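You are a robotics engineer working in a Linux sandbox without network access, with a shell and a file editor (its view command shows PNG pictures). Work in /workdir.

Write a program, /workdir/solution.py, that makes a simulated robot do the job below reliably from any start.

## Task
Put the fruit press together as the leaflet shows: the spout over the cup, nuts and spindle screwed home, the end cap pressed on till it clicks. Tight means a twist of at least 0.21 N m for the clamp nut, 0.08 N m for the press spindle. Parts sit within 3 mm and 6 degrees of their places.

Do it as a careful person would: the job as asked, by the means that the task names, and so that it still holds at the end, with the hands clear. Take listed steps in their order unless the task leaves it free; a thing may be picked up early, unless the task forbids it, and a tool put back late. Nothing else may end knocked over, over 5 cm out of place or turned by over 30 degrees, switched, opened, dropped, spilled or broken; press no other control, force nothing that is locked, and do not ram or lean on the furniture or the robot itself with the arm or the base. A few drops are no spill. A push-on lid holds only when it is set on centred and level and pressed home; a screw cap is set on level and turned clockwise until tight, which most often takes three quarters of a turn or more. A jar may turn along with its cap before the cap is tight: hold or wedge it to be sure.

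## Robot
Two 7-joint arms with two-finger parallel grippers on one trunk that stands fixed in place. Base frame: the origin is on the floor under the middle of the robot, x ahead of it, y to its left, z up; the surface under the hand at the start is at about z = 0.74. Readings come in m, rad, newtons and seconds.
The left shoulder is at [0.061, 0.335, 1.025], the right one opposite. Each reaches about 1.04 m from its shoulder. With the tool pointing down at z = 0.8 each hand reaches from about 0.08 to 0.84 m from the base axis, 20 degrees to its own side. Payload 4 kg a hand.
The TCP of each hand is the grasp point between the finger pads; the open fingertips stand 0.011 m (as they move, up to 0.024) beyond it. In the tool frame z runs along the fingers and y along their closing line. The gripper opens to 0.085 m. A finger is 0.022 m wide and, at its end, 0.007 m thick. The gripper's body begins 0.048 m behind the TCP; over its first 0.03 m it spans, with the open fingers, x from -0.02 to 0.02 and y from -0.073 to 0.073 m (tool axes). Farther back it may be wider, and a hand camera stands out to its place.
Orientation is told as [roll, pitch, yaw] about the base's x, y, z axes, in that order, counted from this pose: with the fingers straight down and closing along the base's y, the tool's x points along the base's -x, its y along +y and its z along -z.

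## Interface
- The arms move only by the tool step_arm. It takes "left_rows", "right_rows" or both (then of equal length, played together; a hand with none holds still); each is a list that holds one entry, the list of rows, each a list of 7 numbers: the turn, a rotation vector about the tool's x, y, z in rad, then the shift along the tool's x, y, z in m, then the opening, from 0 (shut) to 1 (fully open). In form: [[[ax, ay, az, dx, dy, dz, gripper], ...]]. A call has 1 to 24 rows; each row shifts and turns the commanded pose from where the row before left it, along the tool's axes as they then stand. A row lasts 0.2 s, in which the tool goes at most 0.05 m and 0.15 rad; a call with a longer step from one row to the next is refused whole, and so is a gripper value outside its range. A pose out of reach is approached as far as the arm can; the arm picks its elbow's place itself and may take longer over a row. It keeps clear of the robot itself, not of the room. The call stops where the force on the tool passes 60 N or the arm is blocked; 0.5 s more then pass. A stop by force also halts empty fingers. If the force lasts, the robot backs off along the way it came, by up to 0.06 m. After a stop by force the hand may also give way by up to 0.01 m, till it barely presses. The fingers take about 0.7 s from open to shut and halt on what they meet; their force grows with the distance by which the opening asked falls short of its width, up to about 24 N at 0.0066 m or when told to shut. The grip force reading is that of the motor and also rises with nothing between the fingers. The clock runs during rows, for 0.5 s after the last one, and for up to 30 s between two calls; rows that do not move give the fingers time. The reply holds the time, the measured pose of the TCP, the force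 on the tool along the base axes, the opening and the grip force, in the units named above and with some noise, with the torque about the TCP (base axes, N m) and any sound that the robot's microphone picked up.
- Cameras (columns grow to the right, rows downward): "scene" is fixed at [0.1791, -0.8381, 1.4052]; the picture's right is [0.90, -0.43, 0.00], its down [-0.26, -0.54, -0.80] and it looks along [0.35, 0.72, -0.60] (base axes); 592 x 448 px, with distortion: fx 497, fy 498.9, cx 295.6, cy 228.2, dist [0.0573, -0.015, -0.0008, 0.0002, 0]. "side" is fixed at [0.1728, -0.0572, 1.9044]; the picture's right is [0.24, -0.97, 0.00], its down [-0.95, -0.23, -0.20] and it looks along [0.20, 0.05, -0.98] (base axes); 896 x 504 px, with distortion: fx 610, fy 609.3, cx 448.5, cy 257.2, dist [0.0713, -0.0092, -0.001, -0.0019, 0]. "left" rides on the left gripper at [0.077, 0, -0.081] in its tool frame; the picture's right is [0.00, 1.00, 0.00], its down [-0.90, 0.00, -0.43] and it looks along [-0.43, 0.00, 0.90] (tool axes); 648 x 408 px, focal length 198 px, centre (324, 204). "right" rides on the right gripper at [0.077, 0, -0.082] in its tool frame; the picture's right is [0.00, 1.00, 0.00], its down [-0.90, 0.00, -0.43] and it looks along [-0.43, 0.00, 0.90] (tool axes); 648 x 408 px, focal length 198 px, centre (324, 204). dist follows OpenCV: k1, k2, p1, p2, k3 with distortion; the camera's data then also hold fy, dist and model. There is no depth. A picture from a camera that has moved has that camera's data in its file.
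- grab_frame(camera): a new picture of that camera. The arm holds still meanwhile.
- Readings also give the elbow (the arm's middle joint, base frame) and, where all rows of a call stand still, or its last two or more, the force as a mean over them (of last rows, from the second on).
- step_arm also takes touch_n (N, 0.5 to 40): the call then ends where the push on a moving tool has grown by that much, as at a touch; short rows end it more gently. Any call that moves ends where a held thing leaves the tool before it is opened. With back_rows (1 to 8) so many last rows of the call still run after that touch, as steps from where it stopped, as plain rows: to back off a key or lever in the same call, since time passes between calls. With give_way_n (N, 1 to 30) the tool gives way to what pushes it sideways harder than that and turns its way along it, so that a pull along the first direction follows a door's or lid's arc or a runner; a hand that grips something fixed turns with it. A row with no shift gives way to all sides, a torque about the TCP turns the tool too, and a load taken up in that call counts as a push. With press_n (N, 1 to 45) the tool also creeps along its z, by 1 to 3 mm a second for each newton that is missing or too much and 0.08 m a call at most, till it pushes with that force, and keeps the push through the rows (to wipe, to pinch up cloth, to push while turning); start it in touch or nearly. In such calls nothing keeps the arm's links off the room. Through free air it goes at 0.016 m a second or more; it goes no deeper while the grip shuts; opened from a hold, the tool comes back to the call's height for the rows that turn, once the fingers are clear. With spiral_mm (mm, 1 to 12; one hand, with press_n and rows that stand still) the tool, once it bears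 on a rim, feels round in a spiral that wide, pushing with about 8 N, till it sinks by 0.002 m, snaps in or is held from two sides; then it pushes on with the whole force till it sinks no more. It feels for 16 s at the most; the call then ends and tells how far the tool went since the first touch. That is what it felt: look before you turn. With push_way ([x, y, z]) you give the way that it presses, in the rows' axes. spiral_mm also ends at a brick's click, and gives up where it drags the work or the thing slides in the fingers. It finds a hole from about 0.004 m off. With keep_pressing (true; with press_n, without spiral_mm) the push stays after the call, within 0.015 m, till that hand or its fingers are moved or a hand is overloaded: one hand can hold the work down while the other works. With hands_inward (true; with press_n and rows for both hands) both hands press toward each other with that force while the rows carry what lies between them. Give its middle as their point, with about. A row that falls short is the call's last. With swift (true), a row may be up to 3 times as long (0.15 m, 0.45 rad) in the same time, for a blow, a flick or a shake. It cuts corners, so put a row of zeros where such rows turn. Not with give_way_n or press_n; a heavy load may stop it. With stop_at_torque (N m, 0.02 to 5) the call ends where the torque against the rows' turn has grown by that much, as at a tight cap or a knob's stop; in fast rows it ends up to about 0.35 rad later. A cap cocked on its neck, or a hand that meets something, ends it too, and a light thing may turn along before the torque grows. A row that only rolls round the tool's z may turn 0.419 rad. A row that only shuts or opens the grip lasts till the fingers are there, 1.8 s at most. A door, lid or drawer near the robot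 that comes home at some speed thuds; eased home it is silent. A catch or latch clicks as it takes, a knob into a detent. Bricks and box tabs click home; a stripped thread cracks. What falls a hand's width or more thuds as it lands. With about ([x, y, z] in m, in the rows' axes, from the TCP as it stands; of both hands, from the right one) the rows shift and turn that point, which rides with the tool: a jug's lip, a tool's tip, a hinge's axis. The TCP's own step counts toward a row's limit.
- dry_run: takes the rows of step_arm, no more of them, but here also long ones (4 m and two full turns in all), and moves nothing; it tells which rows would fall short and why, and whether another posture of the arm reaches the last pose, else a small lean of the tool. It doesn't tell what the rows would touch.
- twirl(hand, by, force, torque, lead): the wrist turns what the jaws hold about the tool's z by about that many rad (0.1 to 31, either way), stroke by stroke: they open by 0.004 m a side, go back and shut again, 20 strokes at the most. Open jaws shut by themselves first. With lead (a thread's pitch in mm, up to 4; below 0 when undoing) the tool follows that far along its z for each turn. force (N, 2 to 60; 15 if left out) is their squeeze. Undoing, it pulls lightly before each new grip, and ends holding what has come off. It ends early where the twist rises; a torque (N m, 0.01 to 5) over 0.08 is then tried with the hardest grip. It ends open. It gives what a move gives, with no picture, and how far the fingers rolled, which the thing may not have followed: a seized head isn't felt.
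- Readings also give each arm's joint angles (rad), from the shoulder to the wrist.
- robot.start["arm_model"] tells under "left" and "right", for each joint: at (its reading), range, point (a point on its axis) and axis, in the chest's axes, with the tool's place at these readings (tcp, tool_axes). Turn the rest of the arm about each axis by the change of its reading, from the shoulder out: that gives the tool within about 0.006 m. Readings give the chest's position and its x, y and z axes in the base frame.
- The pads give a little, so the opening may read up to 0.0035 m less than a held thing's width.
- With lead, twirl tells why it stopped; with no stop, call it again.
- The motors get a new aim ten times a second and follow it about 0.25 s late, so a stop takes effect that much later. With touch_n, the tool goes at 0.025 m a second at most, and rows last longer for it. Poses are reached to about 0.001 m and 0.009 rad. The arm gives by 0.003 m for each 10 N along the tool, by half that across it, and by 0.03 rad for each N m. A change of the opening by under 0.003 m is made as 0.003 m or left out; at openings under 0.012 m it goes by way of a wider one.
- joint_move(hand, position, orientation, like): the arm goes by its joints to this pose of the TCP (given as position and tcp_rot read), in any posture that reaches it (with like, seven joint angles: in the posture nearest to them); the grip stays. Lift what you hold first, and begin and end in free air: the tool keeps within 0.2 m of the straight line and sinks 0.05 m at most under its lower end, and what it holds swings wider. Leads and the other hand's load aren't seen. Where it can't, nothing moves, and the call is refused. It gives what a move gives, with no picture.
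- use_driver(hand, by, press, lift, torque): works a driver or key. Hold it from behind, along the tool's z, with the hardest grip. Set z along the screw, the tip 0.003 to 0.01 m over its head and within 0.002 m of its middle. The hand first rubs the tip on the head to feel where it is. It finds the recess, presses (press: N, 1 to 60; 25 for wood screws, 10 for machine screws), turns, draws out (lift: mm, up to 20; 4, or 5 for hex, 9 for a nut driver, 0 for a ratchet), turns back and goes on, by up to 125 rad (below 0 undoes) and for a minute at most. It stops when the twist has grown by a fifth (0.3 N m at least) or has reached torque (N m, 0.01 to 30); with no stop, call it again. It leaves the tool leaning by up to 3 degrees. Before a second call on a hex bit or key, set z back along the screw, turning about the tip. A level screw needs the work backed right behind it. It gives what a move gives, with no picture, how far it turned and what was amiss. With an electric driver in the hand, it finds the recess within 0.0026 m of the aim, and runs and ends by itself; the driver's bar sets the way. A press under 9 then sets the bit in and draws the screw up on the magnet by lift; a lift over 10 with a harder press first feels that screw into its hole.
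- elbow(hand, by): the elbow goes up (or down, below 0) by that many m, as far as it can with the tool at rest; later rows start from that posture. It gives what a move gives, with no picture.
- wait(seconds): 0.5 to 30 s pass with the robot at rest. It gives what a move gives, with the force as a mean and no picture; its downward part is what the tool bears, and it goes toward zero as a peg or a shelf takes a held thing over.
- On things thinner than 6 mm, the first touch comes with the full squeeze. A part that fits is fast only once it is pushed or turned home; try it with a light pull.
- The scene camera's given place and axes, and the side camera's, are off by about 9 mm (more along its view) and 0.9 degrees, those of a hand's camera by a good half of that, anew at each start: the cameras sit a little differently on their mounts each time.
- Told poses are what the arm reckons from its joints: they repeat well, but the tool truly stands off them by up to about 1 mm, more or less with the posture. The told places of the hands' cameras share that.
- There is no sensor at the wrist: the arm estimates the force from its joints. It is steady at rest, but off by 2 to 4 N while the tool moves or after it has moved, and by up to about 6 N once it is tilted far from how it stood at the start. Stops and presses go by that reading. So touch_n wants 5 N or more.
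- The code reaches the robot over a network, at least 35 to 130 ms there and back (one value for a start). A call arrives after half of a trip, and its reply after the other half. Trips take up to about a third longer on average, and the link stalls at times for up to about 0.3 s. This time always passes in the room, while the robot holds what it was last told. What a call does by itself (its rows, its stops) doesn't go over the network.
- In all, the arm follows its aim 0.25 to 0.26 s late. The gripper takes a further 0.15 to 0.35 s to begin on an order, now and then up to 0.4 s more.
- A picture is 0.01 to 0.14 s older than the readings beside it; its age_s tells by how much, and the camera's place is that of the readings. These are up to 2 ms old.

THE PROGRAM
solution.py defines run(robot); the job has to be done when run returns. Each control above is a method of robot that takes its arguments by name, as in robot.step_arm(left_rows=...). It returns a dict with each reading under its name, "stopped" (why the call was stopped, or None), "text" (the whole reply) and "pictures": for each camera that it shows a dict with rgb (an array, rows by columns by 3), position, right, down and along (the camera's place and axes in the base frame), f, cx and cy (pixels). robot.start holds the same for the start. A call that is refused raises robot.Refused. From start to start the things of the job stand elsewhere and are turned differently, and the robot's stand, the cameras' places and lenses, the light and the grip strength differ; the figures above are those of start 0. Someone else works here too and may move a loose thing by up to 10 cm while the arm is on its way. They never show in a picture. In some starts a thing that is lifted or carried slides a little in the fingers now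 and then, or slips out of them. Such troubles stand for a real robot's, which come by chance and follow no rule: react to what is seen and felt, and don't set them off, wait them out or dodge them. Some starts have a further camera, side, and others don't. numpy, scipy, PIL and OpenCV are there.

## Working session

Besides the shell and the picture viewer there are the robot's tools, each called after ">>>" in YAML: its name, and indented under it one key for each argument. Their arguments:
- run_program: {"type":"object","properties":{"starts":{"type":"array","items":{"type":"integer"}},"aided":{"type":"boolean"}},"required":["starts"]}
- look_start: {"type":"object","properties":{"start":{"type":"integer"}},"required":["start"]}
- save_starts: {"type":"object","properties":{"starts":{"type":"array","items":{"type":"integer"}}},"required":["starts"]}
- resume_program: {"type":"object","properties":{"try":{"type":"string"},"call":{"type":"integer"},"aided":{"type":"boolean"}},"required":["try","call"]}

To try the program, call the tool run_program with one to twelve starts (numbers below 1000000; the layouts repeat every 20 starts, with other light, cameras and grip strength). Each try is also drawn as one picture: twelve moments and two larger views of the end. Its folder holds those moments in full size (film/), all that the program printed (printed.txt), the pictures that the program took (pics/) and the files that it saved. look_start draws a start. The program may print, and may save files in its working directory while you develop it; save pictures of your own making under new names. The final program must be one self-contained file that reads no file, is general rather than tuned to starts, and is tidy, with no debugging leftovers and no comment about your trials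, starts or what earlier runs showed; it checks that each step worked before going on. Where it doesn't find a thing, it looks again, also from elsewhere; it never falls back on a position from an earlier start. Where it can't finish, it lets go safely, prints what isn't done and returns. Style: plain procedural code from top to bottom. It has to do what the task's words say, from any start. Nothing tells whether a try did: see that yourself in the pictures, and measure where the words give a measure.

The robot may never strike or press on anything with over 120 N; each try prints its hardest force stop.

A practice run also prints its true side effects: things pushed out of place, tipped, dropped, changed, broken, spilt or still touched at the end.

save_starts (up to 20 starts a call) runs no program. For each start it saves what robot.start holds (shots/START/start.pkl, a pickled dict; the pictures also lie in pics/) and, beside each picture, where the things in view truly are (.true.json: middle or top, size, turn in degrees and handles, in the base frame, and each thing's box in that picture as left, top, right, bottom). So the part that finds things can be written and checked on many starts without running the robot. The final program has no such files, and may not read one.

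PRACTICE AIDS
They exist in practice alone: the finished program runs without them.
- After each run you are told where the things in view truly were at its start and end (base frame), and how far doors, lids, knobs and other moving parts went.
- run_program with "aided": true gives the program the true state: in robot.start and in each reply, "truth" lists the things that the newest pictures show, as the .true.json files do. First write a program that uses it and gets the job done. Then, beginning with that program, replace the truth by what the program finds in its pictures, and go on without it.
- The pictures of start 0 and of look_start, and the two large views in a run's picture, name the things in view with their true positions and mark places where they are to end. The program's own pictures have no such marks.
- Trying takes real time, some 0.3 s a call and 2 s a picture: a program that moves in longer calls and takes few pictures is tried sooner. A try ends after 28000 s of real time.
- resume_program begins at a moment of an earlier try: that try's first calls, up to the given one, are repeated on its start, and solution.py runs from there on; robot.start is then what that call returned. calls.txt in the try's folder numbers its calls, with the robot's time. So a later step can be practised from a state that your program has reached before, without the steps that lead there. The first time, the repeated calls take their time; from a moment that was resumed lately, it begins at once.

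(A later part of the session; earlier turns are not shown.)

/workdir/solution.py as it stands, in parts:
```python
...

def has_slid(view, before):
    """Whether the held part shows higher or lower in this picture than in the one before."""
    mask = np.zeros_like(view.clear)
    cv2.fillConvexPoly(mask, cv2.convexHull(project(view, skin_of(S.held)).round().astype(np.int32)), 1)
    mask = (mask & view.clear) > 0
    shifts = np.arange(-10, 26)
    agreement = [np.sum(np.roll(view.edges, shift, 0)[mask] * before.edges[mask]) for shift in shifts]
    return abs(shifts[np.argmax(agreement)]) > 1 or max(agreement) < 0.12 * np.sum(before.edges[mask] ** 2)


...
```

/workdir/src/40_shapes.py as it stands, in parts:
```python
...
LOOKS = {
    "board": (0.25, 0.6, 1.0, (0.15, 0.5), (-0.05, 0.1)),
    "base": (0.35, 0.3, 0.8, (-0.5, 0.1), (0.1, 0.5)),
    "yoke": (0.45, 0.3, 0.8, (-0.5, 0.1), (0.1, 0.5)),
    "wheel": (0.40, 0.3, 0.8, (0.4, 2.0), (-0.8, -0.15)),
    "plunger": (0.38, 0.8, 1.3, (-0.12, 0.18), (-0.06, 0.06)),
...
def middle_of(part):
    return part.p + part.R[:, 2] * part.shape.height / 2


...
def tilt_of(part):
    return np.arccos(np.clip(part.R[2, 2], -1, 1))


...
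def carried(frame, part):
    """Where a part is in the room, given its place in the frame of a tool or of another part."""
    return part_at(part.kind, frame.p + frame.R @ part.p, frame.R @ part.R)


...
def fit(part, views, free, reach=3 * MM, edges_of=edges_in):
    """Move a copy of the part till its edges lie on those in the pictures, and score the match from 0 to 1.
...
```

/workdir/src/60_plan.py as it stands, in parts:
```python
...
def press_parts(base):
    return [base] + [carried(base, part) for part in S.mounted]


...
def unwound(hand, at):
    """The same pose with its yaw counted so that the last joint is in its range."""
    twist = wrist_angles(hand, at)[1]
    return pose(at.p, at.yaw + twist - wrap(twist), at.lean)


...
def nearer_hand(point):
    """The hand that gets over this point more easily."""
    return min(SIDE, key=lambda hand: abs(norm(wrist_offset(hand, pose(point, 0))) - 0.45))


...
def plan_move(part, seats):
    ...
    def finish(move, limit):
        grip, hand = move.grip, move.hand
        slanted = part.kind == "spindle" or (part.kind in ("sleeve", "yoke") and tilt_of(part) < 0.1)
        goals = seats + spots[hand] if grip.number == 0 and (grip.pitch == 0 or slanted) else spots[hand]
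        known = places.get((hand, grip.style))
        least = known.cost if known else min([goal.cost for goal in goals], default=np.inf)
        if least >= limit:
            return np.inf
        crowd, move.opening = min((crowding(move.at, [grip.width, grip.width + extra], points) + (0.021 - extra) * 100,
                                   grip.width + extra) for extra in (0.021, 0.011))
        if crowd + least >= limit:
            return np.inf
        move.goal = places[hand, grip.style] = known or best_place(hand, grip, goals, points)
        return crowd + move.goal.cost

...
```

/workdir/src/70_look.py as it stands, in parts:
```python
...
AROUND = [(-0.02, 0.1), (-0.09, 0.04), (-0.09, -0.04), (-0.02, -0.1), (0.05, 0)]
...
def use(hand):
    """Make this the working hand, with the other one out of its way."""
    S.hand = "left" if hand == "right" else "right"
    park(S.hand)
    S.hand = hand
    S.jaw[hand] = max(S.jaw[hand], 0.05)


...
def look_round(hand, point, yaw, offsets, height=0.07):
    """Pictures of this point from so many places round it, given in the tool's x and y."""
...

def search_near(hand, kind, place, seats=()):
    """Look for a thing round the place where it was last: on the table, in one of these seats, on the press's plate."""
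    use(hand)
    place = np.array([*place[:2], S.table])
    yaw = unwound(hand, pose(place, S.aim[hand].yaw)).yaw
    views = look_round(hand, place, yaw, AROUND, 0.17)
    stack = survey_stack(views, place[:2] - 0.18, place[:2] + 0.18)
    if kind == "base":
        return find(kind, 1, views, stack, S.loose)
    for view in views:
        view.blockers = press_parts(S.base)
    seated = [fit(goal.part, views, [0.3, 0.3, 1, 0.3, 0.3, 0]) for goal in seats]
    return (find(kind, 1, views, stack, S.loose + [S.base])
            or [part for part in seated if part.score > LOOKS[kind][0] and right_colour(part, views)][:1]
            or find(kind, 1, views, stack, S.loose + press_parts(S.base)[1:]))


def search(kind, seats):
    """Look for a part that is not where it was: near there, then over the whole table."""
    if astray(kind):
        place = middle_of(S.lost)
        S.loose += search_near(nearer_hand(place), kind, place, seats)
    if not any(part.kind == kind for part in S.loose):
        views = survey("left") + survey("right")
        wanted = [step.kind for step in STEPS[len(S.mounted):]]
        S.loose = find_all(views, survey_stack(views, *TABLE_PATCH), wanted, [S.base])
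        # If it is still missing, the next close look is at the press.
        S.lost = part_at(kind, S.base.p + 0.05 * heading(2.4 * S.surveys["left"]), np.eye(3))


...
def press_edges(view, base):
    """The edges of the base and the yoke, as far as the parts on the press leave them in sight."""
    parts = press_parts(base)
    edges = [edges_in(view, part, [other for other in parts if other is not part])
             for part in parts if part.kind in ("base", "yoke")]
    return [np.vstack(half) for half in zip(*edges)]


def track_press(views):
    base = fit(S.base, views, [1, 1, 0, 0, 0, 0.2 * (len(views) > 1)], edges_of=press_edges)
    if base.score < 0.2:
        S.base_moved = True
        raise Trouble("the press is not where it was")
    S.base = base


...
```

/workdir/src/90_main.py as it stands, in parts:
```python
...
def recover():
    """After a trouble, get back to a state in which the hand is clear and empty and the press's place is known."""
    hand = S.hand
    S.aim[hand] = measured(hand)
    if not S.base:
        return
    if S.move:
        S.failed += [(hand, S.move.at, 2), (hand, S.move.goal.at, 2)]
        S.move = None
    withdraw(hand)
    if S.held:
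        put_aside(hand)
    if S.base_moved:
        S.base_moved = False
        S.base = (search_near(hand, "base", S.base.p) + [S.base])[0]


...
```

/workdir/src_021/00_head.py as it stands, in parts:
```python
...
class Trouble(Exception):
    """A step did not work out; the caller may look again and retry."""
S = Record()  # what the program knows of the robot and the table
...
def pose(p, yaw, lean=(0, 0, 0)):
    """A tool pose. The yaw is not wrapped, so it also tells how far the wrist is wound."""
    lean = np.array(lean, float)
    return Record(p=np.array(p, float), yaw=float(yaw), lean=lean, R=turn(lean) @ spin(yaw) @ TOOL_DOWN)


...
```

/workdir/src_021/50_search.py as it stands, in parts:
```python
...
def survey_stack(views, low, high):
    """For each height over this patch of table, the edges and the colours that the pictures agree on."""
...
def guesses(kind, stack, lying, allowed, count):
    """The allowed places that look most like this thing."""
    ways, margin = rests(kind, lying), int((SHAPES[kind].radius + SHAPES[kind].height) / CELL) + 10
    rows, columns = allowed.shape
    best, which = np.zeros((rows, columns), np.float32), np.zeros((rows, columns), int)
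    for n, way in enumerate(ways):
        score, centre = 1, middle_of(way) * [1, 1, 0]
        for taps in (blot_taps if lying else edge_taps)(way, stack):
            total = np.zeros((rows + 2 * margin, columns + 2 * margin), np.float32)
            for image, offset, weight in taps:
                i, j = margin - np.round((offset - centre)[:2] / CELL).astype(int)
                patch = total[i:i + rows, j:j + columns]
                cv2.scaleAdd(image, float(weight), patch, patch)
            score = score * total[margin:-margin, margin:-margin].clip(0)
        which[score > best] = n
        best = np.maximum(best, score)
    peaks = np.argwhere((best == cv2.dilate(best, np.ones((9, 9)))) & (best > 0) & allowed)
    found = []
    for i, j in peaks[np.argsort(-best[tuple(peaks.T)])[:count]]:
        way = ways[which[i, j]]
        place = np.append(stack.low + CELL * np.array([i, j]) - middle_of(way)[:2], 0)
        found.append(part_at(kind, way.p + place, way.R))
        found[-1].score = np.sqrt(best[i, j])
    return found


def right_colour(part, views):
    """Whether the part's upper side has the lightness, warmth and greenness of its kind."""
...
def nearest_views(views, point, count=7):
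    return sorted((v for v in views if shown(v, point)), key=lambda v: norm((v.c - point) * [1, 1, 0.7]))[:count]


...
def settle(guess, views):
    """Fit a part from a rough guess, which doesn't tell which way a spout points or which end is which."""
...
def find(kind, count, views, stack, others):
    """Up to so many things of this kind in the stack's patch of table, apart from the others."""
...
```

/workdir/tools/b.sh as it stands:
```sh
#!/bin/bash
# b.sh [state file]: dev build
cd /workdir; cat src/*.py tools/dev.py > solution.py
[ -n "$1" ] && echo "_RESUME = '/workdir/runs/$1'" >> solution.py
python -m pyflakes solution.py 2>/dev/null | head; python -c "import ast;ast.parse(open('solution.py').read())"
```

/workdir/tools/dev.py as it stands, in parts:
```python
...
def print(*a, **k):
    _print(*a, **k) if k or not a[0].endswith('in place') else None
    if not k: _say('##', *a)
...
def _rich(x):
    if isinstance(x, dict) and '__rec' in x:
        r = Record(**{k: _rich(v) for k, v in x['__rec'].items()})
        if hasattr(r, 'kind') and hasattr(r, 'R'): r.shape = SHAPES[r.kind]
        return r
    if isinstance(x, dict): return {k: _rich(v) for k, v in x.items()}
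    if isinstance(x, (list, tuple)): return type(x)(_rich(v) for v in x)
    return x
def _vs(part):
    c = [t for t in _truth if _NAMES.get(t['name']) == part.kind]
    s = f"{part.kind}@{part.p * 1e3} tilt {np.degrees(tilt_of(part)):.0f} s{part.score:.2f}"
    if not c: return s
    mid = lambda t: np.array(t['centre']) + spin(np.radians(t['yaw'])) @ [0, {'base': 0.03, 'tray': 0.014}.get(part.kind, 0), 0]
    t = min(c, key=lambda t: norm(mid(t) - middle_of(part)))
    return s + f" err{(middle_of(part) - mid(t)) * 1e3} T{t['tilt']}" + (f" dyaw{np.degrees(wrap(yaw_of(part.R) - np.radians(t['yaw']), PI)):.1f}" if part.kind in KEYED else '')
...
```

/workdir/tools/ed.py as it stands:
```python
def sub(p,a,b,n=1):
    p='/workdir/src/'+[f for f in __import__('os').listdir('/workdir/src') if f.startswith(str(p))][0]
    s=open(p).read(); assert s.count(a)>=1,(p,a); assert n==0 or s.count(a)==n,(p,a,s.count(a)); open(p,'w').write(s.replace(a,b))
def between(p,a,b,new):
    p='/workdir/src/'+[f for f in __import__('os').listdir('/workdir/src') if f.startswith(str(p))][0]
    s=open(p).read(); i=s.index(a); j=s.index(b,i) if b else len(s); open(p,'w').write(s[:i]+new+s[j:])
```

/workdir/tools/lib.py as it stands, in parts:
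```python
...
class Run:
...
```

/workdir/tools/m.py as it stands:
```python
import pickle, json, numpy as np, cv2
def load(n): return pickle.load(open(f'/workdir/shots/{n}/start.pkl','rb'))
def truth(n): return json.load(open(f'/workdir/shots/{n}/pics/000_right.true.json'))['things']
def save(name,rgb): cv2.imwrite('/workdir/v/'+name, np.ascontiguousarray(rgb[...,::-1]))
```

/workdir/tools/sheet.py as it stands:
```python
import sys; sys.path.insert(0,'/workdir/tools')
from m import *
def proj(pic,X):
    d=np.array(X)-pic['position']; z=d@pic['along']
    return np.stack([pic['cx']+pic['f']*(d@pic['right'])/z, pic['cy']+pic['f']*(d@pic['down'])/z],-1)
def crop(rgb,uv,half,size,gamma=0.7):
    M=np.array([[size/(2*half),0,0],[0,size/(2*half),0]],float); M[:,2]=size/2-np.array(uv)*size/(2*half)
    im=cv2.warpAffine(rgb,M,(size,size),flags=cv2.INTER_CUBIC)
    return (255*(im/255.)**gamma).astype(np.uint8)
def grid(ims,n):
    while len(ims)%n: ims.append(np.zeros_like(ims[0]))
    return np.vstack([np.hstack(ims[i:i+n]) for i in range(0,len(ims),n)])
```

>>> run_program:
  starts: [42,47,29,39,35,31]
  aided: true

```text
start 42: the program ran to its end; ended at 1082 s after 646 calls; force stops 0; side effects: none; picture: runs/025_start42/film.png
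truly, at the start (base frame, m): press base middle [0.443, 0.144, 0.837], turned -89.0 degrees; juice cup middle [0.438, -0.242, 0.768], turned 90.0 degrees; juice tray middle [0.472, 0.58, 0.764], turned -130.0 degrees; press basket middle [0.498, 0.414, 0.777], turned 113.0 degrees; strainer disc middle [0.334, 0.417, 0.76], turned 86.0 degrees; plunger middle [0.309, 0.525, 0.785], turned 7.0 degrees; yoke bar middle [0.51, -0.14, 0.758], turned -90.0 degrees; hand wheel middle [0.385, -0.366, 0.746], turned 175.0 degrees; spacer sleeve middle [0.272, 0.226, 0.77], turned -11.0 degrees; thick washer middle [0.301, 0.285, 0.744], turned 169.0 degrees; spacer sleeve middle [0.438, -0.095, 0.78], turned 90.0 degrees; thick washer middle [0.378, -0.086, 0.754], turned 81.0 degrees; press spindle middle [0.454, -0.135, 0.764], turned -49.0 degrees; end cap middle [0.399, -0.189, 0.759], turned 35.0 degrees; clamp nut middle [0.283, -0.167, 0.759], turned 170.0 degrees; clamp nut middle [0.235, -0.229, 0.749], turned 14.0 degrees
truly, at the end (base frame, m): press base middle [0.443, 0.144, 0.837], turned -89.0 degrees; juice cup middle [0.38, 0.142, 0.773], turned 77.0 degrees; juice tray middle [0.46, 0.144, 0.802], turned -89.0 degrees; press basket middle [0.473, 0.145, 0.827], turned 85.0 degrees; strainer disc middle [0.473, 0.146, 0.81], turned 43.0 degrees; plunger middle [0.473, 0.145, 0.839], turned -66.0 degrees; yoke bar middle [0.473, 0.144, 0.903], turned -89.0 degrees; hand wheel middle [0.473, 0.144, 0.933], turned -178.0 degrees; spacer sleeve middle [0.475, 0.063, 0.865], turned -40.0 degrees; thick washer middle [0.475, 0.062, 0.915], turned 140.0 degrees; spacer sleeve middle [0.471, 0.227, 0.865], turned 121.0 degrees; thick washer middle [0.471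, 0.226, 0.915], turned 127.0 degrees; press spindle middle [0.473, 0.144, 0.912], turned -126.0 degrees; end cap middle [0.473, 0.144, 0.949], turned 136.0 degrees; clamp nut middle [0.471, 0.227, 0.936], turned -147.0 degrees; clamp nut middle [0.475, 0.063, 0.936], turned -15.0 degrees

start 47: the program ran to its end; ended at 1125 s after 691 calls; force stops 0; side effects: none; picture: runs/025_start47/film.png
truly, at the start (base frame, m): press base middle [0.492, 0.017, 0.837], turned -96.0 degrees; juice cup middle [0.488, -0.392, 0.768], turned 90.0 degrees; juice tray middle [0.506, 0.458, 0.759], turned -150.0 degrees; press basket middle [0.556, 0.233, 0.777], turned -105.0 degrees; strainer disc middle [0.33, 0.258, 0.76], turned 66.0 degrees; plunger middle [0.36, 0.394, 0.785], turned -170.0 degrees; yoke bar middle [0.56, -0.29, 0.758], turned -90.0 degrees; hand wheel middle [0.306, -0.276, 0.756], turned 83.0 degrees; spacer sleeve middle [0.346, -0.055, 0.77], turned 110.0 degrees; thick washer middle [0.346, 0.046, 0.744], turned -32.0 degrees; spacer sleeve middle [0.488, -0.245, 0.78], turned 90.0 degrees; thick washer middle [0.399, -0.249, 0.754], turned 165.0 degrees; press spindle middle [0.461, -0.302, 0.764], turned 15.0 degrees; end cap middle [0.393, -0.292, 0.759], turned 122.0 degrees; clamp nut middle [0.292, 0.025, 0.749], turned 110.0 degrees; clamp nut middle [0.382, -0.457, 0.749], turned 172.0 degrees
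truly, at the end (base frame, m): press base middle [0.492, 0.017, 0.837], turned -96.0 degrees; juice cup middle [0.43, 0.023, 0.773], turned 174.0 degrees; juice tray middle [0.508, 0.016, 0.802], turned -96.0 degrees; press basket middle [0.522, 0.016, 0.827], turned -124.0 degrees; strainer disc middle [0.522, 0.016, 0.81], turned 47.0 degrees; plunger middle [0.522, 0.015, 0.839], turned 139.0 degrees; yoke bar middle [0.522, 0.014, 0.903], turned -95.0 degrees; hand wheel middle [0.522, 0.015, 0.933], turned 165.0 degrees; spacer sleeve middle [0.53, 0.097, 0.865], turned 147.0 degrees; thick washer middle [0.53, 0.096, 0.915], turned -44.0 degrees; spacer sleeve middle [0.514, -0.067, 0.865], turned 91.0 degrees; thick washer middle [0.514, -0.067, 0.915], turned 136.0 degrees; press spindle middle [0.522, 0.014, 0.912], turned 163.0 degrees; end cap middle [0.522, 0.014, 0.948], turned 161.0 degrees; clamp nut middle [0.53, 0.096, 0.936], turned 147.0 degrees; clamp nut middle [0.514, -0.067, 0.936], turned -75.0 degrees
spindle: the right arm fell short of its goal

start 29: the program ran to its end; ended at 1109 s after 679 calls; force stops 0; side effects: none; picture: runs/025_start29/film.png
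truly, at the start (base frame, m): press base middle [0.419, 0.063, 0.837], turned -13.0 degrees; juice cup middle [0.488, -0.342, 0.768], turned 90.0 degrees; juice tray middle [0.561, 0.42, 0.764], turned -86.0 degrees; press basket middle [0.537, 0.262, 0.777], turned -101.0 degrees; strainer disc middle [0.389, 0.265, 0.76], turned 61.0 degrees; plunger middle [0.382, 0.417, 0.785], turned 87.0 degrees; yoke bar middle [0.56, -0.24, 0.758], turned -90.0 degrees; hand wheel middle [0.395, -0.383, 0.755], turned -109.0 degrees; spacer sleeve middle [0.602, -0.078, 0.77], turned -37.0 degrees; thick washer middle [0.312, -0.426, 0.744], turned -48.0 degrees; spacer sleeve middle [0.506, -0.184, 0.78], turned -83.0 degrees; thick washer middle [0.422, -0.184, 0.754], turned -103.0 degrees; press spindle middle [0.458, -0.285, 0.764], turned -134.0 degrees; end cap middle [0.412, -0.289, 0.759], turned -124.0 degrees; clamp nut middle [0.484, -0.089, 0.751], turned -73.0 degrees; clamp nut middle [0.342, -0.271, 0.759], turned 67.0 degrees
truly, at the end (base frame, m): press base middle [0.419, 0.063, 0.837], turned -13.0 degrees; juice cup middle [0.404, 0.002, 0.773], turned -179.0 degrees; juice tray middle [0.423, 0.08, 0.802], turned -13.0 degrees; press basket middle [0.426, 0.093, 0.827], turned -129.0 degrees; strainer disc middle [0.426, 0.093, 0.81], turned 17.0 degrees; plunger middle [0.426, 0.093, 0.839], turned 46.0 degrees; yoke bar middle [0.426, 0.092, 0.903], turned 167.0 degrees; hand wheel middle [0.426, 0.092, 0.933], turned -18.0 degrees; spacer sleeve middle [0.506, 0.073, 0.865], turned -21.0 degrees; thick washer middle [0.346, 0.111, 0.915], turned 84.0 degrees; spacer sleeve middle [0.346, 0.112, 0.865], turned -38.0 degrees; thick washer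 middle [0.506, 0.074, 0.915], turned -72.0 degrees; press spindle middle [0.426, 0.092, 0.912], turned -82.0 degrees; end cap middle [0.426, 0.092, 0.949], turned -77.0 degrees; clamp nut middle [0.346, 0.111, 0.936], turned -51.0 degrees; clamp nut middle [0.506, 0.074, 0.936], turned 105.0 degrees

start 39: the program ran to its end; ended at 1177 s after 750 calls; force stops 0; side effects: none; picture: runs/025_start39/film.png
truly, at the start (base frame, m): press base middle [0.621, 0.163, 0.837], turned -82.0 degrees; juice cup middle [0.638, -0.242, 0.768], turned 90.0 degrees; juice tray middle [0.715, 0.506, 0.764], turned -170.0 degrees; press basket middle [0.693, 0.365, 0.777], turned 89.0 degrees; strainer disc middle [0.572, 0.356, 0.76], turned 57.0 degrees; plunger middle [0.521, 0.555, 0.785], turned -144.0 degrees; yoke bar middle [0.71, -0.14, 0.758], turned -90.0 degrees; hand wheel middle [0.489, -0.127, 0.756], turned -37.0 degrees; spacer sleeve middle [0.553, -0.306, 0.77], turned -18.0 degrees; thick washer middle [0.436, -0.311, 0.744], turned -103.0 degrees; spacer sleeve middle [0.638, -0.095, 0.78], turned 90.0 degrees; thick washer middle [0.556, -0.199, 0.754], turned -174.0 degrees; press spindle middle [0.638, -0.165, 0.787], turned 90.0 degrees; end cap middle [0.563, -0.148, 0.759], turned 41.0 degrees; clamp nut middle [0.514, 0.011, 0.751], turned 169.0 degrees; clamp nut middle [0.475, 0.176, 0.749], turned 52.0 degrees
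truly, at the end (base frame, m): press base middle [0.621, 0.163, 0.837], turned -82.0 degrees; juice cup middle [0.559, 0.155, 0.773], turned 88.0 degrees; juice tray middle [0.637, 0.165, 0.802], turned -83.0 degrees; press basket middle [0.651, 0.166, 0.827], turned 66.0 degrees; strainer disc middle [0.651, 0.165, 0.81], turned 35.0 degrees; plunger middle [0.651, 0.166, 0.839], turned 164.0 degrees; yoke bar middle [0.651, 0.167, 0.903], turned -82.0 degrees; hand wheel middle [0.651, 0.167, 0.933], turned -38.0 degrees; spacer sleeve middle [0.64, 0.248, 0.865], turned 62.0 degrees; thick washer middle [0.662, 0.086, 0.915], turned -59.0 degrees; spacer sleeve middle [0.661, 0.085, 0.865], turned 90.0 degrees; thick washer middle [0.64, 0.248, 0.915], turned -151.0 degrees; press spindle middle [0.651, 0.167, 0.912], turned 76.0 degrees; end cap middle [0.651, 0.167, 0.948], turned 63.0 degrees; clamp nut middle [0.661, 0.085, 0.936], turned 137.0 degrees; clamp nut middle [0.64, 0.248, 0.936], turned 60.0 degrees
yoke: the press is not where it was

start 35: the program ran to its end; ended at 1200 s after 702 calls; force stops 0; side effects: none; picture: runs/025_start35/film.png
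truly, at the start (base frame, m): press base middle [0.55, 0.036, 0.837], turned -97.0 degrees; juice cup middle [0.538, -0.342, 0.768], turned 90.0 degrees; juice tray middle [0.617, 0.468, 0.763], turned 20.0 degrees; press basket middle [0.623, 0.252, 0.777], turned 2.0 degrees; strainer disc middle [0.368, 0.143, 0.75], turned -113.0 degrees; plunger middle [0.421, 0.368, 0.785], turned 27.0 degrees; yoke bar middle [0.61, -0.24, 0.758], turned -90.0 degrees; hand wheel middle [0.356, -0.329, 0.756], turned 102.0 degrees; spacer sleeve middle [0.406, -0.422, 0.75], turned 2.0 degrees; thick washer middle [0.332, 0.055, 0.744], turned 162.0 degrees; spacer sleeve middle [0.458, -0.208, 0.78], turned 51.0 degrees; thick washer middle [0.443, -0.254, 0.754], turned 46.0 degrees; press spindle middle [0.538, -0.265, 0.787], turned 90.0 degrees; end cap middle [0.484, -0.26, 0.759], turned -107.0 degrees; clamp nut middle [0.546, -0.412, 0.749], turned -98.0 degrees; clamp nut middle [0.394, -0.014, 0.749], turned 165.0 degrees
truly, at the end (base frame, m): press base middle [0.55, 0.036, 0.837], turned -97.0 degrees; juice cup middle [0.488, 0.044, 0.773], turned 158.0 degrees; juice tray middle [0.567, 0.034, 0.802], turned -97.0 degrees; press basket middle [0.581, 0.033, 0.827], turned -20.0 degrees; strainer disc middle [0.582, 0.033, 0.81], turned -135.0 degrees; plunger middle [0.582, 0.032, 0.839], turned -10.0 degrees; yoke bar middle [0.58, 0.033, 0.903], turned 83.0 degrees; hand wheel middle [0.58, 0.033, 0.933], turned 57.0 degrees; spacer sleeve middle [0.59, 0.114, 0.865], turned 150.0 degrees; thick washer middle [0.589, 0.115, 0.915], turned -179.0 degrees; spacer sleeve middle [0.57, -0.049, 0.865], turned 58.0 degrees; thick washer middle [0.571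, -0.048, 0.915], turned 44.0 degrees; press spindle middle [0.58, 0.033, 0.912], turned 114.0 degrees; end cap middle [0.58, 0.033, 0.948], turned -84.0 degrees; clamp nut middle [0.57, -0.049, 0.936], turned 15.0 degrees; clamp nut middle [0.59, 0.114, 0.936], turned 158.0 degrees
nut: the nut is not where it was

start 31: the program ran to its end; ended at 1128 s after 685 calls; force stops 0; side effects: none; picture: runs/025_start31/film.png
truly, at the start (base frame, m): press base middle [0.435, 0.09, 0.837], turned -88.0 degrees; juice cup middle [0.438, -0.292, 0.768], turned 90.0 degrees; juice tray middle [0.474, 0.541, 0.762], turned -10.0 degrees; press basket middle [0.51, 0.282, 0.777], turned 58.0 degrees; strainer disc middle [0.259, 0.187, 0.75], turned 73.0 degrees; plunger middle [0.3, 0.477, 0.785], turned 1.0 degrees; yoke bar middle [0.51, -0.19, 0.758], turned -90.0 degrees; hand wheel middle [0.325, -0.346, 0.752], turned 52.0 degrees; spacer sleeve middle [0.408, -0.103, 0.78], turned 18.0 degrees; thick washer middle [0.495, -0.318, 0.754], turned 50.0 degrees; spacer sleeve middle [0.408, -0.163, 0.78], turned -40.0 degrees; thick washer middle [0.35, -0.157, 0.754], turned 97.0 degrees; press spindle middle [0.403, -0.223, 0.764], turned 179.0 degrees; end cap middle [0.357, -0.229, 0.759], turned 1.0 degrees; clamp nut middle [0.259, -0.062, 0.759], turned -144.0 degrees; clamp nut middle [0.242, 0.044, 0.749], turned -99.0 degrees
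truly, at the end (base frame, m): press base middle [0.435, 0.09, 0.837], turned -88.0 degrees; juice cup middle [0.372, 0.088, 0.773], turned 91.0 degrees; juice tray middle [0.45, 0.091, 0.802], turned -89.0 degrees; press basket middle [0.465, 0.091, 0.827], turned 29.0 degrees; strainer disc middle [0.465, 0.092, 0.81], turned 44.0 degrees; plunger middle [0.465, 0.092, 0.839], turned -57.0 degrees; yoke bar middle [0.465, 0.091, 0.903], turned -88.0 degrees; hand wheel middle [0.465, 0.091, 0.933], turned 130.0 degrees; spacer sleeve middle [0.463, 0.173, 0.865], turned 38.0 degrees; thick washer middle [0.462, 0.173, 0.915], turned 97.0 degrees; spacer sleeve middle [0.468, 0.009, 0.865], turned -22.0 degrees; thick washer middle [0.468, 0.009, 0.915], turned 114.0 degrees; press spindle middle [0.465, 0.091, 0.912], turned -175.0 degrees; end cap middle [0.465, 0.091, 0.948], turned 32.0 degrees; clamp nut middle [0.467, 0.009, 0.936], turned -127.0 degrees; clamp nut middle [0.463, 0.173, 0.936], turned -68.0 degrees
spindle: the right arm fell short of its goal
```

```bash
cd /workdir; cat tools/brief.py; python tools/brief.py 025_start42 025_start47 025_start29 025_start39 025_start35 025_start31 | cut -c1-210
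```

```text
import sys,re
# only the unusual lines of a log
for name in sys.argv[1:]:
    print('-----',name); last=None
    for l in open(f'/workdir/runs/{name}/log.txt'):
        l=l.rstrip(); show=False
        if '== attempt' in l: last=l.split()[3]
        m=re.search(r'err\[([^\]]*)\] T(\d+)',l); e=[float(x) for x in m.group(1).split()] if m else None
        tilt=re.search(r'tilt (\d+)',l)
        if '##' in l and 'in place' not in l or 'SLID' in l or 'Error' in l or 'seat False' in l or 'spiral' in l or 'end' in l.split()[-1:] : show=True
        if 'RELAY' in l and 'track' in prev: show=True
        if e and (' held ' in l or ' track ' in l or ' press ' in l or ' seat ' in l) and (max(map(abs,e))>2.5 or abs(int(tilt.group(1))-int(m.group(2)))>4): show=True
        m=re.search(r'last ([\d.]+)',l)
        if m and float(m.group(1))<0.2: show=True
        if 'twirl' in l and 'stopped' in l and 'torque asked' not in l: show=True
        if 'press_n' in l and last=='cap' and 'snap' not in l: show=True
        if ' find ' in l and '[]' in l: show=True
        if show: print(re.sub(r' +',' ',l).replace('; the commanded pose is now the measured one','')[:190])
        prev=l
----- 025_start42
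[746|120] held spindle@[ 479. -157.1 763.2] tilt 90 s0.00 err[-1.2 3.2 -0.8] T90 off [1.2 1.2 0.2] w27.2
[754|121] held spindle@[472.7 145.3 925.1] tilt 1 s0.00 err[ 1.5 -0.5 2.6] T4 off [1.2 1.2 0.2] w27.2
[772|123] seat False spindle@[473.3 145.5 890.8] tilt 0 s0.00 err[ 0.2 -0.7 -0.7] T0 miss [-0.1 0.8 14.8]
[801|127] track spindle@[471.4 146.2 888.8] tilt 0 s0.00 err[-1.6 0.2 -2.7] T0 last 0.40
[1082|146] end
----- 025_start47
[731|122] ## spindle: the right arm fell short of its goal
[788|128] track spindle@[377.9 274.3 764. ] tilt 90 s0.00 err[ 0.2 -0.7 -0. ] T90 last 0.19
[847|134] seat False spindle@[522.4 13.6 891.8] tilt 1 s0.00 err[0.2 0. 0.2] T0 miss [ 0.6 -0.5 15.8]
[1014|149] track wheel@[ 308.4 -276.3 748.9] tilt 25 s0.63 err[-0.1 -0.4 -0.7] T20 last 0.38
[1103|159] step_arm {'press_n': 20} [523. 13.9 982.5] F [-1.9, -2.5, 19.8] Tz -0.12 w 0.0 []
[1125|161] end
----- 025_start29
[194|35] SLID
[442|83] SLID
[686|119] plan spindle@[ 431.6 -259.4 764. ] tilt 90 s0.21 err[-0.4 -0.1 -0. ] T90 left RELAY [ 380.1 -222.9 782.1] c32.4 lean15/15 yaw135/250 st1,105,2,-7 o11
[800|133] seat False spindle@[425.5 92. 890.6] tilt 1 s0.00 err[ 0. -0.8 -0.9] T0 miss [-0.8 0.7 14.6]
[1086|158] step_arm {'press_n': 20} [427. 93. 982.2] F [-0.9, -2.6, 20.1] Tz -0.09 w 0.0 []
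[1109|160] end
----- 025_start39
[381|71] plan sleeve@[ 553.4 -305.7 740. ] tilt 0 s0.59 err[0.4 0.3 0. ] T0 right RELAY [570. -75. 811.3] c9.1 lean0/0 yaw-180/-150 st0,0,0,0 o21
[519|91] SLID
[519|91] ## yoke: the press is not where it was
[532|93] SLID
[555|98] find base []
[625|110] plan washer@[ 556.2 -198.8 750. ] tilt 0 s0.65 err[0.2 0.2 0. ] T0 right RELAY [540. -60. 775.5] c8.4 lean0/0 yaw-135/-150 st0,0,0,0 o21
[722|128] plan washer@[ 436.3 -311. 740. ] tilt 0 s0.65 err[ 0.3 -0. 0. ] T0 right RELAY [540. -60. 775.5] c8.8 lean0/0 yaw-165/-150 st0,0,0,0 o21
[910|164] seat False spindle@[650.5 165.4 891.5] tilt 1 s0.00 err[-0.3 -0.2 -0. ] T0 miss [-0.3 -0.4 15.5]
[1139|185] SLID
[1158|185] step_arm {'press_n': 20} [652. 166.3 982.1] F [1.1, 1.0, 19.6] Tz 0.17 w 0.0 []
[1177|187] end
----- 025_start35
[453|76] plan sleeve@[ 407.2 -452.1 750.8] tilt 90 s0.40 err[ 0.1 -0.1 0.8] T90 right RELAY [ 463.8 -182.1 807.9] c16.9 lean45/33 yaw-268/-120 st0,45,0,-4 o21
[786|122] ## nut: the nut is not where it was
[1084|149] track wheel@[ 356.4 -329. 747.6] tilt 19 s0.66 err[-1.5 -0. -2.7] T21 last 0.51
[1200|162] end
----- 025_start31
[193|37] held tray@[466.3 91.1 810.5] tilt 0 s0.00 err[0.3 0.9 3.5] T1 dyaw0.3 off [ 0.2 -0.5 0.6] w2.4
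[622|107] track nut@[260.9 -63.5 752.3] tilt 4 s0.53 err[ 1.4 -1. 2.7] T0 last 0.44
[702|119] plan spindle@[ 403.7 -259.1 764. ] tilt 90 s0.18 err[ 1. 0.4 -0. ] T90 right RELAY [ 494.5 -244.8 780.2] c29.5 lean15/15 yaw-270/-120 st1,-105,0,7 o21
[793|133] seat False spindle@[467.4 91.6 891.7] tilt 1 s0.00 err[0.7 0.1 0.2] T0 miss [ 1.4 0.6 15.7]
[798|133] ## spindle: the right arm fell short of its goal
[1128|160] end
```

```bash
cd /workdir && f(){ awk -F'[][|]' -v a=$2 -v b=$3 '$2>=a && $2<=b' runs/$1/log.txt | sed 's/  */ /g' | cut -c1-${4:-190}; echo; }; f 025_start39 490 590; f 025_start47 700 850; f 025_start31 785 830; f 025_start29 185 200;  f 025_start29 435 445; f 025_start39 1125 1150
```

```text
[490|87] track yoke@[ 710.4 -139.9 750. ] tilt 0 s0.78 err[0.4 0.1 0. ] T0 dyaw-0.1 last 0.72
[490|87] plan yoke@[ 710.4 -139.9 750. ] tilt 0 s0.78 err[0.4 0.1 0. ] T0 dyaw-0.1 left seat c10.4 lean45/45 yaw270/278 st0,-45,0,-7 o21
[505|88] track yoke@[ 710. -139. 750.] tilt 0 s0.78 err[0. 1. 0.] T0 dyaw0.0 last 0.69
[509|88] feel left 0.1 xy [-1.2 0. ] F [-0.6, -1.0, 3.2] 
[510|89] track yoke@[ 709.8 -139.7 750. ] tilt 0 s0.78 err[-0.2 0.3 0. ] T0 dyaw0.0 last 0.37
[512|90] held yoke@[ 710. -139.8 750.7] tilt 0 s0.00 err[1. 0.2 0.7] T0 dyaw0.5 off [-0.7 1. 0.4] w34.0
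[519|91] SLID
[519|91] held yoke@[650.4 167. 948.5] tilt 1 s0.00 err[ 1.3 0.9 -0.5] T0 dyaw0.4 off [0.6 1. 0.7] w34.0
[519|91] ## yoke: the press is not where it was
[521|92] held yoke@[650.1 167.3 989.2] tilt 1 s0.00 err[1.1 1.1 0.2] T0 dyaw0.4 off [0.6 1. 0.7] w34.0
[532|93] SLID
[532|93] held yoke@[615.1 435.5 768.1] tilt 1 s0.00 err[-1. -0.7 0.1] T1 dyaw0.2 off [1.4 1. 2. ] w34.0
[538|93] feel left 5.6 xy [-0.3 0.5] F [0.6, -0.8, -0.5] stop
[555|98] find base []
[555|98] == attempt yoke t=555.10 real 731
[574|102] track yoke@[616.3 435.9 750. ] tilt 0 s0.00 err[ 0.3 -0.1 0. ] T0 dyaw0.5 last 0.72
[574|102] plan yoke@[616.3 435.9 750. ] tilt 0 s0.00 err[ 0.3 -0.1 0. ] T0 dyaw0.5 left seat c0.2 lean0/0 yaw240/98 st0,0,0,0 o21
[577|103] track yoke@[616.3 435.9 750. ] tilt 0 s0.00 err[ 0.3 -0.1 0. ] T0 dyaw0.5 last 0.81
[580|103] feel left 0.3 xy [-0.6 0.7] F [2.3, 0.2, 0.4] 
[581|104] track yoke@[616.4 436.2 750. ] tilt 0 s0.00 err[0.4 0.2 0. ] T0 dyaw0.5 last 0.77
[583|105] held yoke@[616.1 436.6 750.2] tilt 0 s0.00 err[0.1 0.5 0.2] T0 dyaw0.5 off [0.1 0. 0.2] w34.0

[711|119] track spindle@[ 491. -281.9 764. ] tilt 90 s0.23 err[ 0.7 -0.6 -0. ] T90 last 0.26
[711|119] plan spindle@[ 491. -281.9 764. ] tilt 90 s0.23 err[ 0.7 -0.6 -0. ] T90 right seat c27.7 lean30/60 yaw-143/-6 st0,-60,6,-7 o21
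[715|120] track spindle@[ 490.9 -282. 764. ] tilt 90 s0.23 err[ 0.6 -0.7 -0. ] T90 last 0.28
[718|120] feel left 0.4 xy [ 0.6 -0.1] F [1.4, 1.1, 1.4] 
[719|121] track spindle@[ 490.6 -282.1 764. ] tilt 90 s0.23 err[ 0.2 -0.8 -0. ] T90 last 0.27
[721|122] held spindle@[ 490.7 -282.3 764.2] tilt 90 s0.00 err[ 0.3 -1. 0.2] T90 off [-0.9 -0.2 0.1] w28.0
[731|122] ## spindle: the right arm fell short of its goal
[742|123] held spindle@[ 360.2 -576.6 1034.2] tilt 60 s0.00 err[-1.1 -0.3 0.5] T60 off [-0.9 -0.2 0.1] w28.0
[753|124] held spindle@[376.5 273.2 784.8] tilt 90 s0.00 err[ 0.8 -0.8 0.7] T90 off [-0.9 -0.2 0.1] w28.0
[759|124] feel left 5.5 xy [ 0.3 -0.1] F [-0.3, 0.8, -1.6] stop
[763|124] == attempt spindle t=762.90 real 912
[788|128] track spindle@[377.9 274.3 764. ] tilt 90 s0.00 err[ 0.2 -0.7 -0. ] T90 last 0.19
[788|128] plan spindle@[377.9 274.3 764. ] tilt 90 s0.00 err[ 0.2 -0.7 -0. ] T90 left seat c10.1 lean30/60 yaw111/174 st0,60,0,4 o21
[815|129] track spindle@[377.9 274.3 764. ] tilt 90 s0.00 err[ 0.1 -0.7 -0. ] T90 last 0.39
[819|129] feel left 0.7 xy [0.3 1.1] F [-2.0, -0.2, -1.2] 
[820|130] track spindle@[378. 273.8 764. ] tilt 90 s0.00 err[ 0.3 -1.3 -0. ] T90 last 0.35
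[822|131] held spindle@[379.1 273.8 764. ] tilt 90 s0.00 err[ 0.3 -1.3 -0.1] T90 off [ 2.2 -0.2 0.2] w27.2
[830|132] held spindle@[521. 14.4 926.1] tilt 0 s0.00 err[-0.2 0.2 1.6] T0 off [ 2.2 -0.2 0.2] w27.2
[830|132] press base@[521.7 14.2 740. ] tilt 0 s0.29 err[-0.1 0.4 0.5] T0 dyaw0.4
[838|132] feel left 21.7 xy [ 0.5 -0.2] F [0.4, -2.0, -0.4] stop
[847|134] press base@[521.8 14.1 740. ] tilt 0 s0.59 err[-0.1 0.2 0.5] T0 dyaw0.4
[847|134] seat False spindle@[522.4 13.6 891.8] tilt 1 s0.00 err[0.2 0. 0.2] T0 miss [ 0.6 -0.5 15.8]
[847|134] == attempt spindle t=847.20 real 1014

[793|133] press base@[465.9 91. 740. ] tilt 0 s0.61 err[ 0.9 -0. 0.5] T0 dyaw-0.6
[793|133] seat False spindle@[467.4 91.6 891.7] tilt 1 s0.00 err[0.7 0.1 0.2] T0 miss [ 1.4 0.6 15.7]
[793|133] == attempt spindle t=792.80 real 985
[798|133] ## spindle: the right arm fell short of its goal
[817|133] == attempt spindle t=817.00 real 1001

[185|32] feel left 0.2 xy [-0.2 0.5] F [-0.4, -0.8, 1.1] 
[186|33] track tray@[574.4 420.8 750. ] tilt 0 s0.47 err[-0.6 -0.2 0. ] T0 dyaw-1.3 last 0.52
[188|34] held tray@[574.8 420.7 750.2] tilt 0 s0.00 err[-0.2 -0.3 0.2] T0 dyaw0.2 off [ 0.3 -0.2 0.3] w2.3
[194|35] SLID
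[194|35] held tray@[427.2 91.8 808.2] tilt 2 s0.00 err[-0.8 -0.2 0.2] T2 dyaw-0.4 off [-0.1 -0.6 2.6] w2.7
[194|35] press base@[425.8 92.9 740. ] tilt 0 s0.68 err[0.1 0.7 0.5] T0 dyaw-0.4
[199|35] feel left 3.4 xy [-0.1 0.3] F [0.5, -1.4, -0.6] stop

[442|83] SLID
[442|83] held yoke@[425.9 91.2 947.9] tilt 1 s0.00 err[ 0.1 -0.8 -0.1] T0 dyaw-0.2 off [-0.2 -0. 1.8] w33.9
[442|83] press base@[426.2 91.8 740. ] tilt 0 s0.51 err[ 0.5 -0.4 0.5] T0 dyaw-0.5

[1126|182] track cap@[ 562.7 -147.8 750. ] tilt 0 s0.57 err[-0.3 0.2 0. ] T0 last 0.58
[1128|182] feel left -0.0 xy [0.5 0.2] F [0.8, -0.3, 1.3] 
[1130|183] track cap@[ 562.6 -147.6 750. ] tilt 0 s0.57 err[-0.4 0.4 0. ] T0 last 0.53
[1131|184] held cap@[ 562.9 -147.3 750.1] tilt 0 s0.00 err[-0.2 -0.3 0.1] T0 off [-0.6 0.1 0.1] w18.1
[1139|185] SLID
[1139|185] held cap@[650.1 166.5 965.2] tilt 1 s0.00 err[-0.7 -0.5 0.2] T0 off [-0.8 0.1 -0.3] w18.1
[1139|185] press base@[650.7 166.1 740. ] tilt 0 s0.57 err[ 0. -1.1 0.5] T0 dyaw-0.4
[1147|185] feel left 6.2 xy [0.1 0.2] F [0.6, 0.2, 1.7] stop
```

```bash
cd /workdir && cat > /tmp/b.py <<'E'
exec(open('tools/lib.py').read())
R=Run('025_start39'); V=[R[i] for i in range(94,99)]
st=_rich(pickle.load(open('runs/025_start39/state_555.1.pkl','rb'))); vars(S).update(vars(st))
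place=S.base.p
stack=survey_stack(V, place[:2]-0.18, place[:2]+0.18)
allowed=np.ones(stack.odd[0].shape,bool)
for g in guesses('base',stack,False,allowed,6):
    near=nearest_views(V,middle_of(g)); p=settle(g,near); q=fit(g,near,[1,1,0,0,0,1],edges_of=press_edges)
    print(_vs(g),'|',_vs(p),right_colour(p,near),'|',_vs(q))
save('a.png',grid([cv2.resize(v.rgb,(486,306)) for v in V+[R[91]]],3))
E
OMP_NUM_THREADS=1 python /tmp/b.py
```

```text
base@[650.684 165.916 740.   ] tilt 0 s0.31 err[-0.024 -1.259  0.5  ] T0 dyaw-0.8 | base@[650.277 165.744 740.   ] tilt 0 s0.32 err[-0.431 -1.432  0.5  ] T0 dyaw-0.3 False | base@[650.267 165.78  740.   ] tilt 0 s0.60 err[-0.441 -1.395  0.5  ] T0 dyaw-0.3
base@[647.684 183.916 740.   ] tilt 0 s0.21 err[-3.024 16.741  0.5  ] T0 dyaw10.0 | base@[649.296 180.672 740.   ] tilt 0 s0.12 err[-1.412 13.497  0.5  ] T0 dyaw8.7 False | base@[647.301 183.284 740.   ] tilt 0 s0.15 err[-3.407 16.109  0.5  ] T0 dyaw10.4
base@[640.184 185.416 740.   ] tilt 0 s0.20 err[-10.524  18.241   0.5  ] T0 dyaw13.6 | base@[641.312 181.936 740.   ] tilt 0 s0.10 err[-9.396 14.761  0.5  ] T0 dyaw11.8 True | base@[642.448 183.497 740.   ] tilt 0 s0.13 err[-8.26  16.321  0.5  ] T0 dyaw12.1
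base@[571.184 162.916 740.   ] tilt 0 s0.14 err[-79.524  -4.259   0.5  ] T0 dyaw74.8 | base@[571.381 165.886 736.517] tilt 1 s0.05 err[-78.03   -2.882  -3.004] T0 dyaw76.5 False | base@[575.127 163.961 740.   ] tilt 0 s0.01 err[-75.581  -3.215   0.5  ] T0 dyaw75.4
base@[478.184 110.416 740.   ] tilt 0 s0.13 err[-172.524  -56.759    0.5  ] T0 dyaw20.8 | base@[474.899 115.373 738.749] tilt 3 s0.08 err[-175.788  -57.136   -0.897] T0 dyaw20.6 False | base@[476.401 111.417 740.   ] tilt 0 s0.12 err[-174.307  -55.758    0.5  ] T0 dyaw22.9
base@[727.184 110.416 740.   ] tilt 0 s0.13 err[ 76.476 -56.759   0.5  ] T0 dyaw-8.0 | base@[728.396 107.874 733.469] tilt 1 s0.04 err[ 79.624 -57.666  -6.064] T0 dyaw-8.7 False | base@[727.462 111.162 740.   ] tilt 0 s0.03 err[ 76.754 -56.013   0.5  ] T0 dyaw-7.1
```

View /workdir/v/a.png

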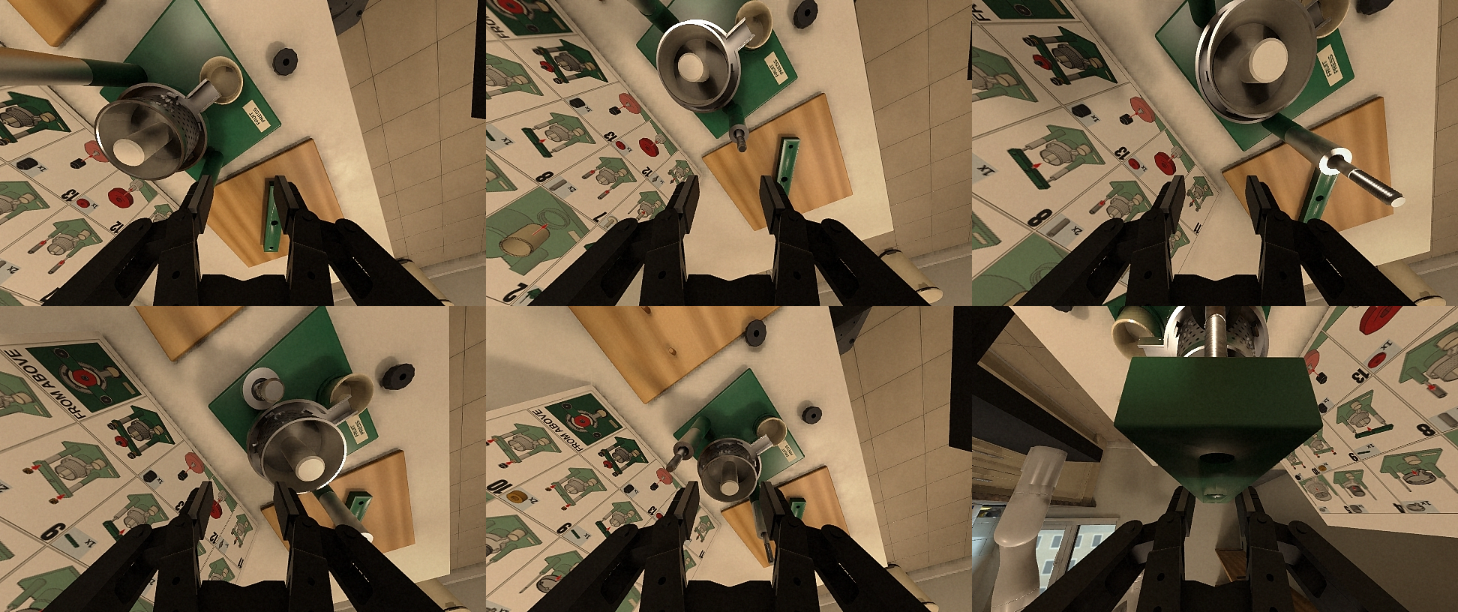

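```bash
cd /workdir && python - <<'E'
exec(open('tools/ed.py').read())
between(70,'def search_near','def search(kind','''def look_wide(hand, place):
    """Pictures of the patch of table round this place, and their stack."""
    use(hand)
    place = np.array([*place[:2], S.table])
    views = look_round(hand, place, unwound(hand, pose(place, S.aim[hand].yaw)).yaw, AROUND, 0.17)
    return views, survey_stack(views, place[:2] - 0.18, place[:2] + 0.18)


def search_near(kind, place, seats):
    """Look for a thing round the place where it was last: on the table, in one of these seats, on the press's plate."""
    views, stack = look_wide(nearer_hand(place), place)
    for view in views:
        view.blockers = press_parts(S.base)
    seated = [fit(goal.part, views, [0.3, 0.3, 1, 0.3, 0.3, 0]) for goal in seats]
    return (find(kind, 1, views, stack, S.loose + [S.base])
            or [part for part in seated if part.score > LOOKS[kind][0] and right_colour(part, views)][:1]
            or find(kind, 1, views, stack, S.loose + press_parts(S.base)[1:]))


def search_press(hand):
    """Find the press again, with all that is mounted on it, round the place where it was."""
    views, stack = look_wide(hand, S.base.p)
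    found = [fit(guess, views, [1, 1, 0, 0, 0, 1], edges_of=press_edges)
             for guess in guesses("base", stack, False, True, 5)]
    if not found or max(map(score_of, found)) < 0.3:
        raise Trouble("the press is not to be seen")
    S.base, S.base_moved = max(found, key=score_of), False


''')
sub(70,'''        place = middle_of(S.lost)
        S.loose += search_near(nearer_hand(place), kind, place, seats)''','''        S.loose += search_near(kind, middle_of(S.lost), seats)''')
sub(70,'''def track_press(views):
''','''def track_press(views):
    """Bring the press's place up to date, unless what the hand holds hides it."""
    if sum(len(press_edges(view, S.base)[0]) for view in views) < 30:
        return
''')
sub(90,'''        S.base_moved = False
        S.base = (search_near(hand, "base", S.base.p) + [S.base])[0]''','''        search_press(hand)''')
sub(50,"rows, columns = allowed.shape","rows, columns = stack.odd[0].shape")
sub(60,'''(part.kind in ("sleeve", "yoke") and tilt_of(part) < 0.1)''','''(part.kind in ("sleeve", "yoke") and tilt_of(part) < 0.1
                                             and abs(grip.pitch) < 0.35)''')
E
cat > /tmp/b.py <<'E'
exec(open('tools/lib.py').read())
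for name in ['025_start39','025_start47','025_start29','025_start31','025_start42','025_start35']:
    R=Run(name); out=[]
    for i,d in enumerate(R.L):
        if d['tag']==['line_up']:
            v=R[i]; v.blockers=[carried(v,S.held)]; n=len(press_edges(v,S.base)[0]); s=fit(S.base,[v],[1,1,0,0,0,0],edges_of=press_edges).score
            out.append(f"{S.held.kind[:4]}:{n}/{s:.2f}")
    print(name,' '.join(out))
E
OMP_NUM_THREADS=1 python /tmp/b.py
```

```text
025_start39 cup:406/0.58 tray:207/0.66 bask:236/0.58 stra:362/0.65 plun:404/0.63 slee:193/0.55 slee:410/0.59 yoke:67/0.14 yoke:138/0.52 wash:418/0.61 wash:375/0.63 nut:399/0.60 nut:356/0.64 spin:229/0.59 whee:333/0.62 cap:321/0.57
025_start47 cup:377/0.61 tray:241/0.59 bask:236/0.62 stra:298/0.59 plun:403/0.64 slee:467/0.59 slee:415/0.60 yoke:132/0.54 wash:420/0.64 wash:412/0.60 nut:398/0.64 nut:380/0.61 spin:14/0.29 whee:327/0.59 cap:246/0.52
025_start29 cup:340/0.42 tray:214/0.69 bask:187/0.57 stra:344/0.59 plun:210/0.54 slee:475/0.58 slee:398/0.60 yoke:134/0.52 wash:359/0.62 wash:426/0.61 nut:351/0.60 nut:277/0.59 spin:31/0.37 whee:335/0.60 cap:332/0.56
025_start31 cup:413/0.59 tray:217/0.64 bask:280/0.71 stra:329/0.60 plun:407/0.66 slee:403/0.63 slee:430/0.59 yoke:137/0.53 wash:350/0.68 wash:347/0.69 nut:346/0.67 nut:388/0.64 spin:28/0.41 whee:271/0.57 cap:328/0.60
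025_start42 cup:340/0.60 tray:221/0.57 bask:244/0.63 stra:358/0.67 plun:405/0.66 slee:461/0.62 slee:432/0.57 yoke:129/0.51 wash:423/0.60 wash:344/0.59 nut:405/0.59 nut:361/0.70 spin:51/0.56 whee:237/0.51 cap:318/0.60
025_start35 cup:366/0.58 tray:249/0.66 tray:248/0.64 bask:255/0.60 stra:351/0.59 plun:405/0.64 slee:472/0.63 slee:427/0.59 yoke:130/0.55 wash:420/0.62 wash:419/0.62 nut:410/0.63 nut:391/0.57 spin:298/0.58 whee:327/0.63 whee:326/0.61 cap:274/0.54
```

```bash
cd /workdir && python - <<'E'
exec(open('tools/ed.py').read())
between(70,'def track_press','def has_slid','''def track_press(views):
    """Bring the press's place up to date, unless what the hand holds hides it."""
    base = fit(S.base, views, [1, 1, 0, 0, 0, 0.2 * (len(views) > 1)], edges_of=press_edges)
    if base.score > 0.2:
        S.base = base
    elif sum(len(press_edges(view, S.base)[0]) for view in views) > 90:
        S.base_moved = True
        raise Trouble("the press is not where it was")


''')
sub(70,'''"""Pictures of the patch of table round this place, and their stack."""''','''"""Pictures of the patch of table round this place, from new sides each time, and their stack."""''')
sub(70,"pose(place, S.aim[hand].yaw)).yaw, AROUND","pose(place, S.aim[hand].yaw + 1)).yaw, AROUND")
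E
tools/b.sh; echo "_QUICK = False" >> solution.py
```

```text
(no output)
```

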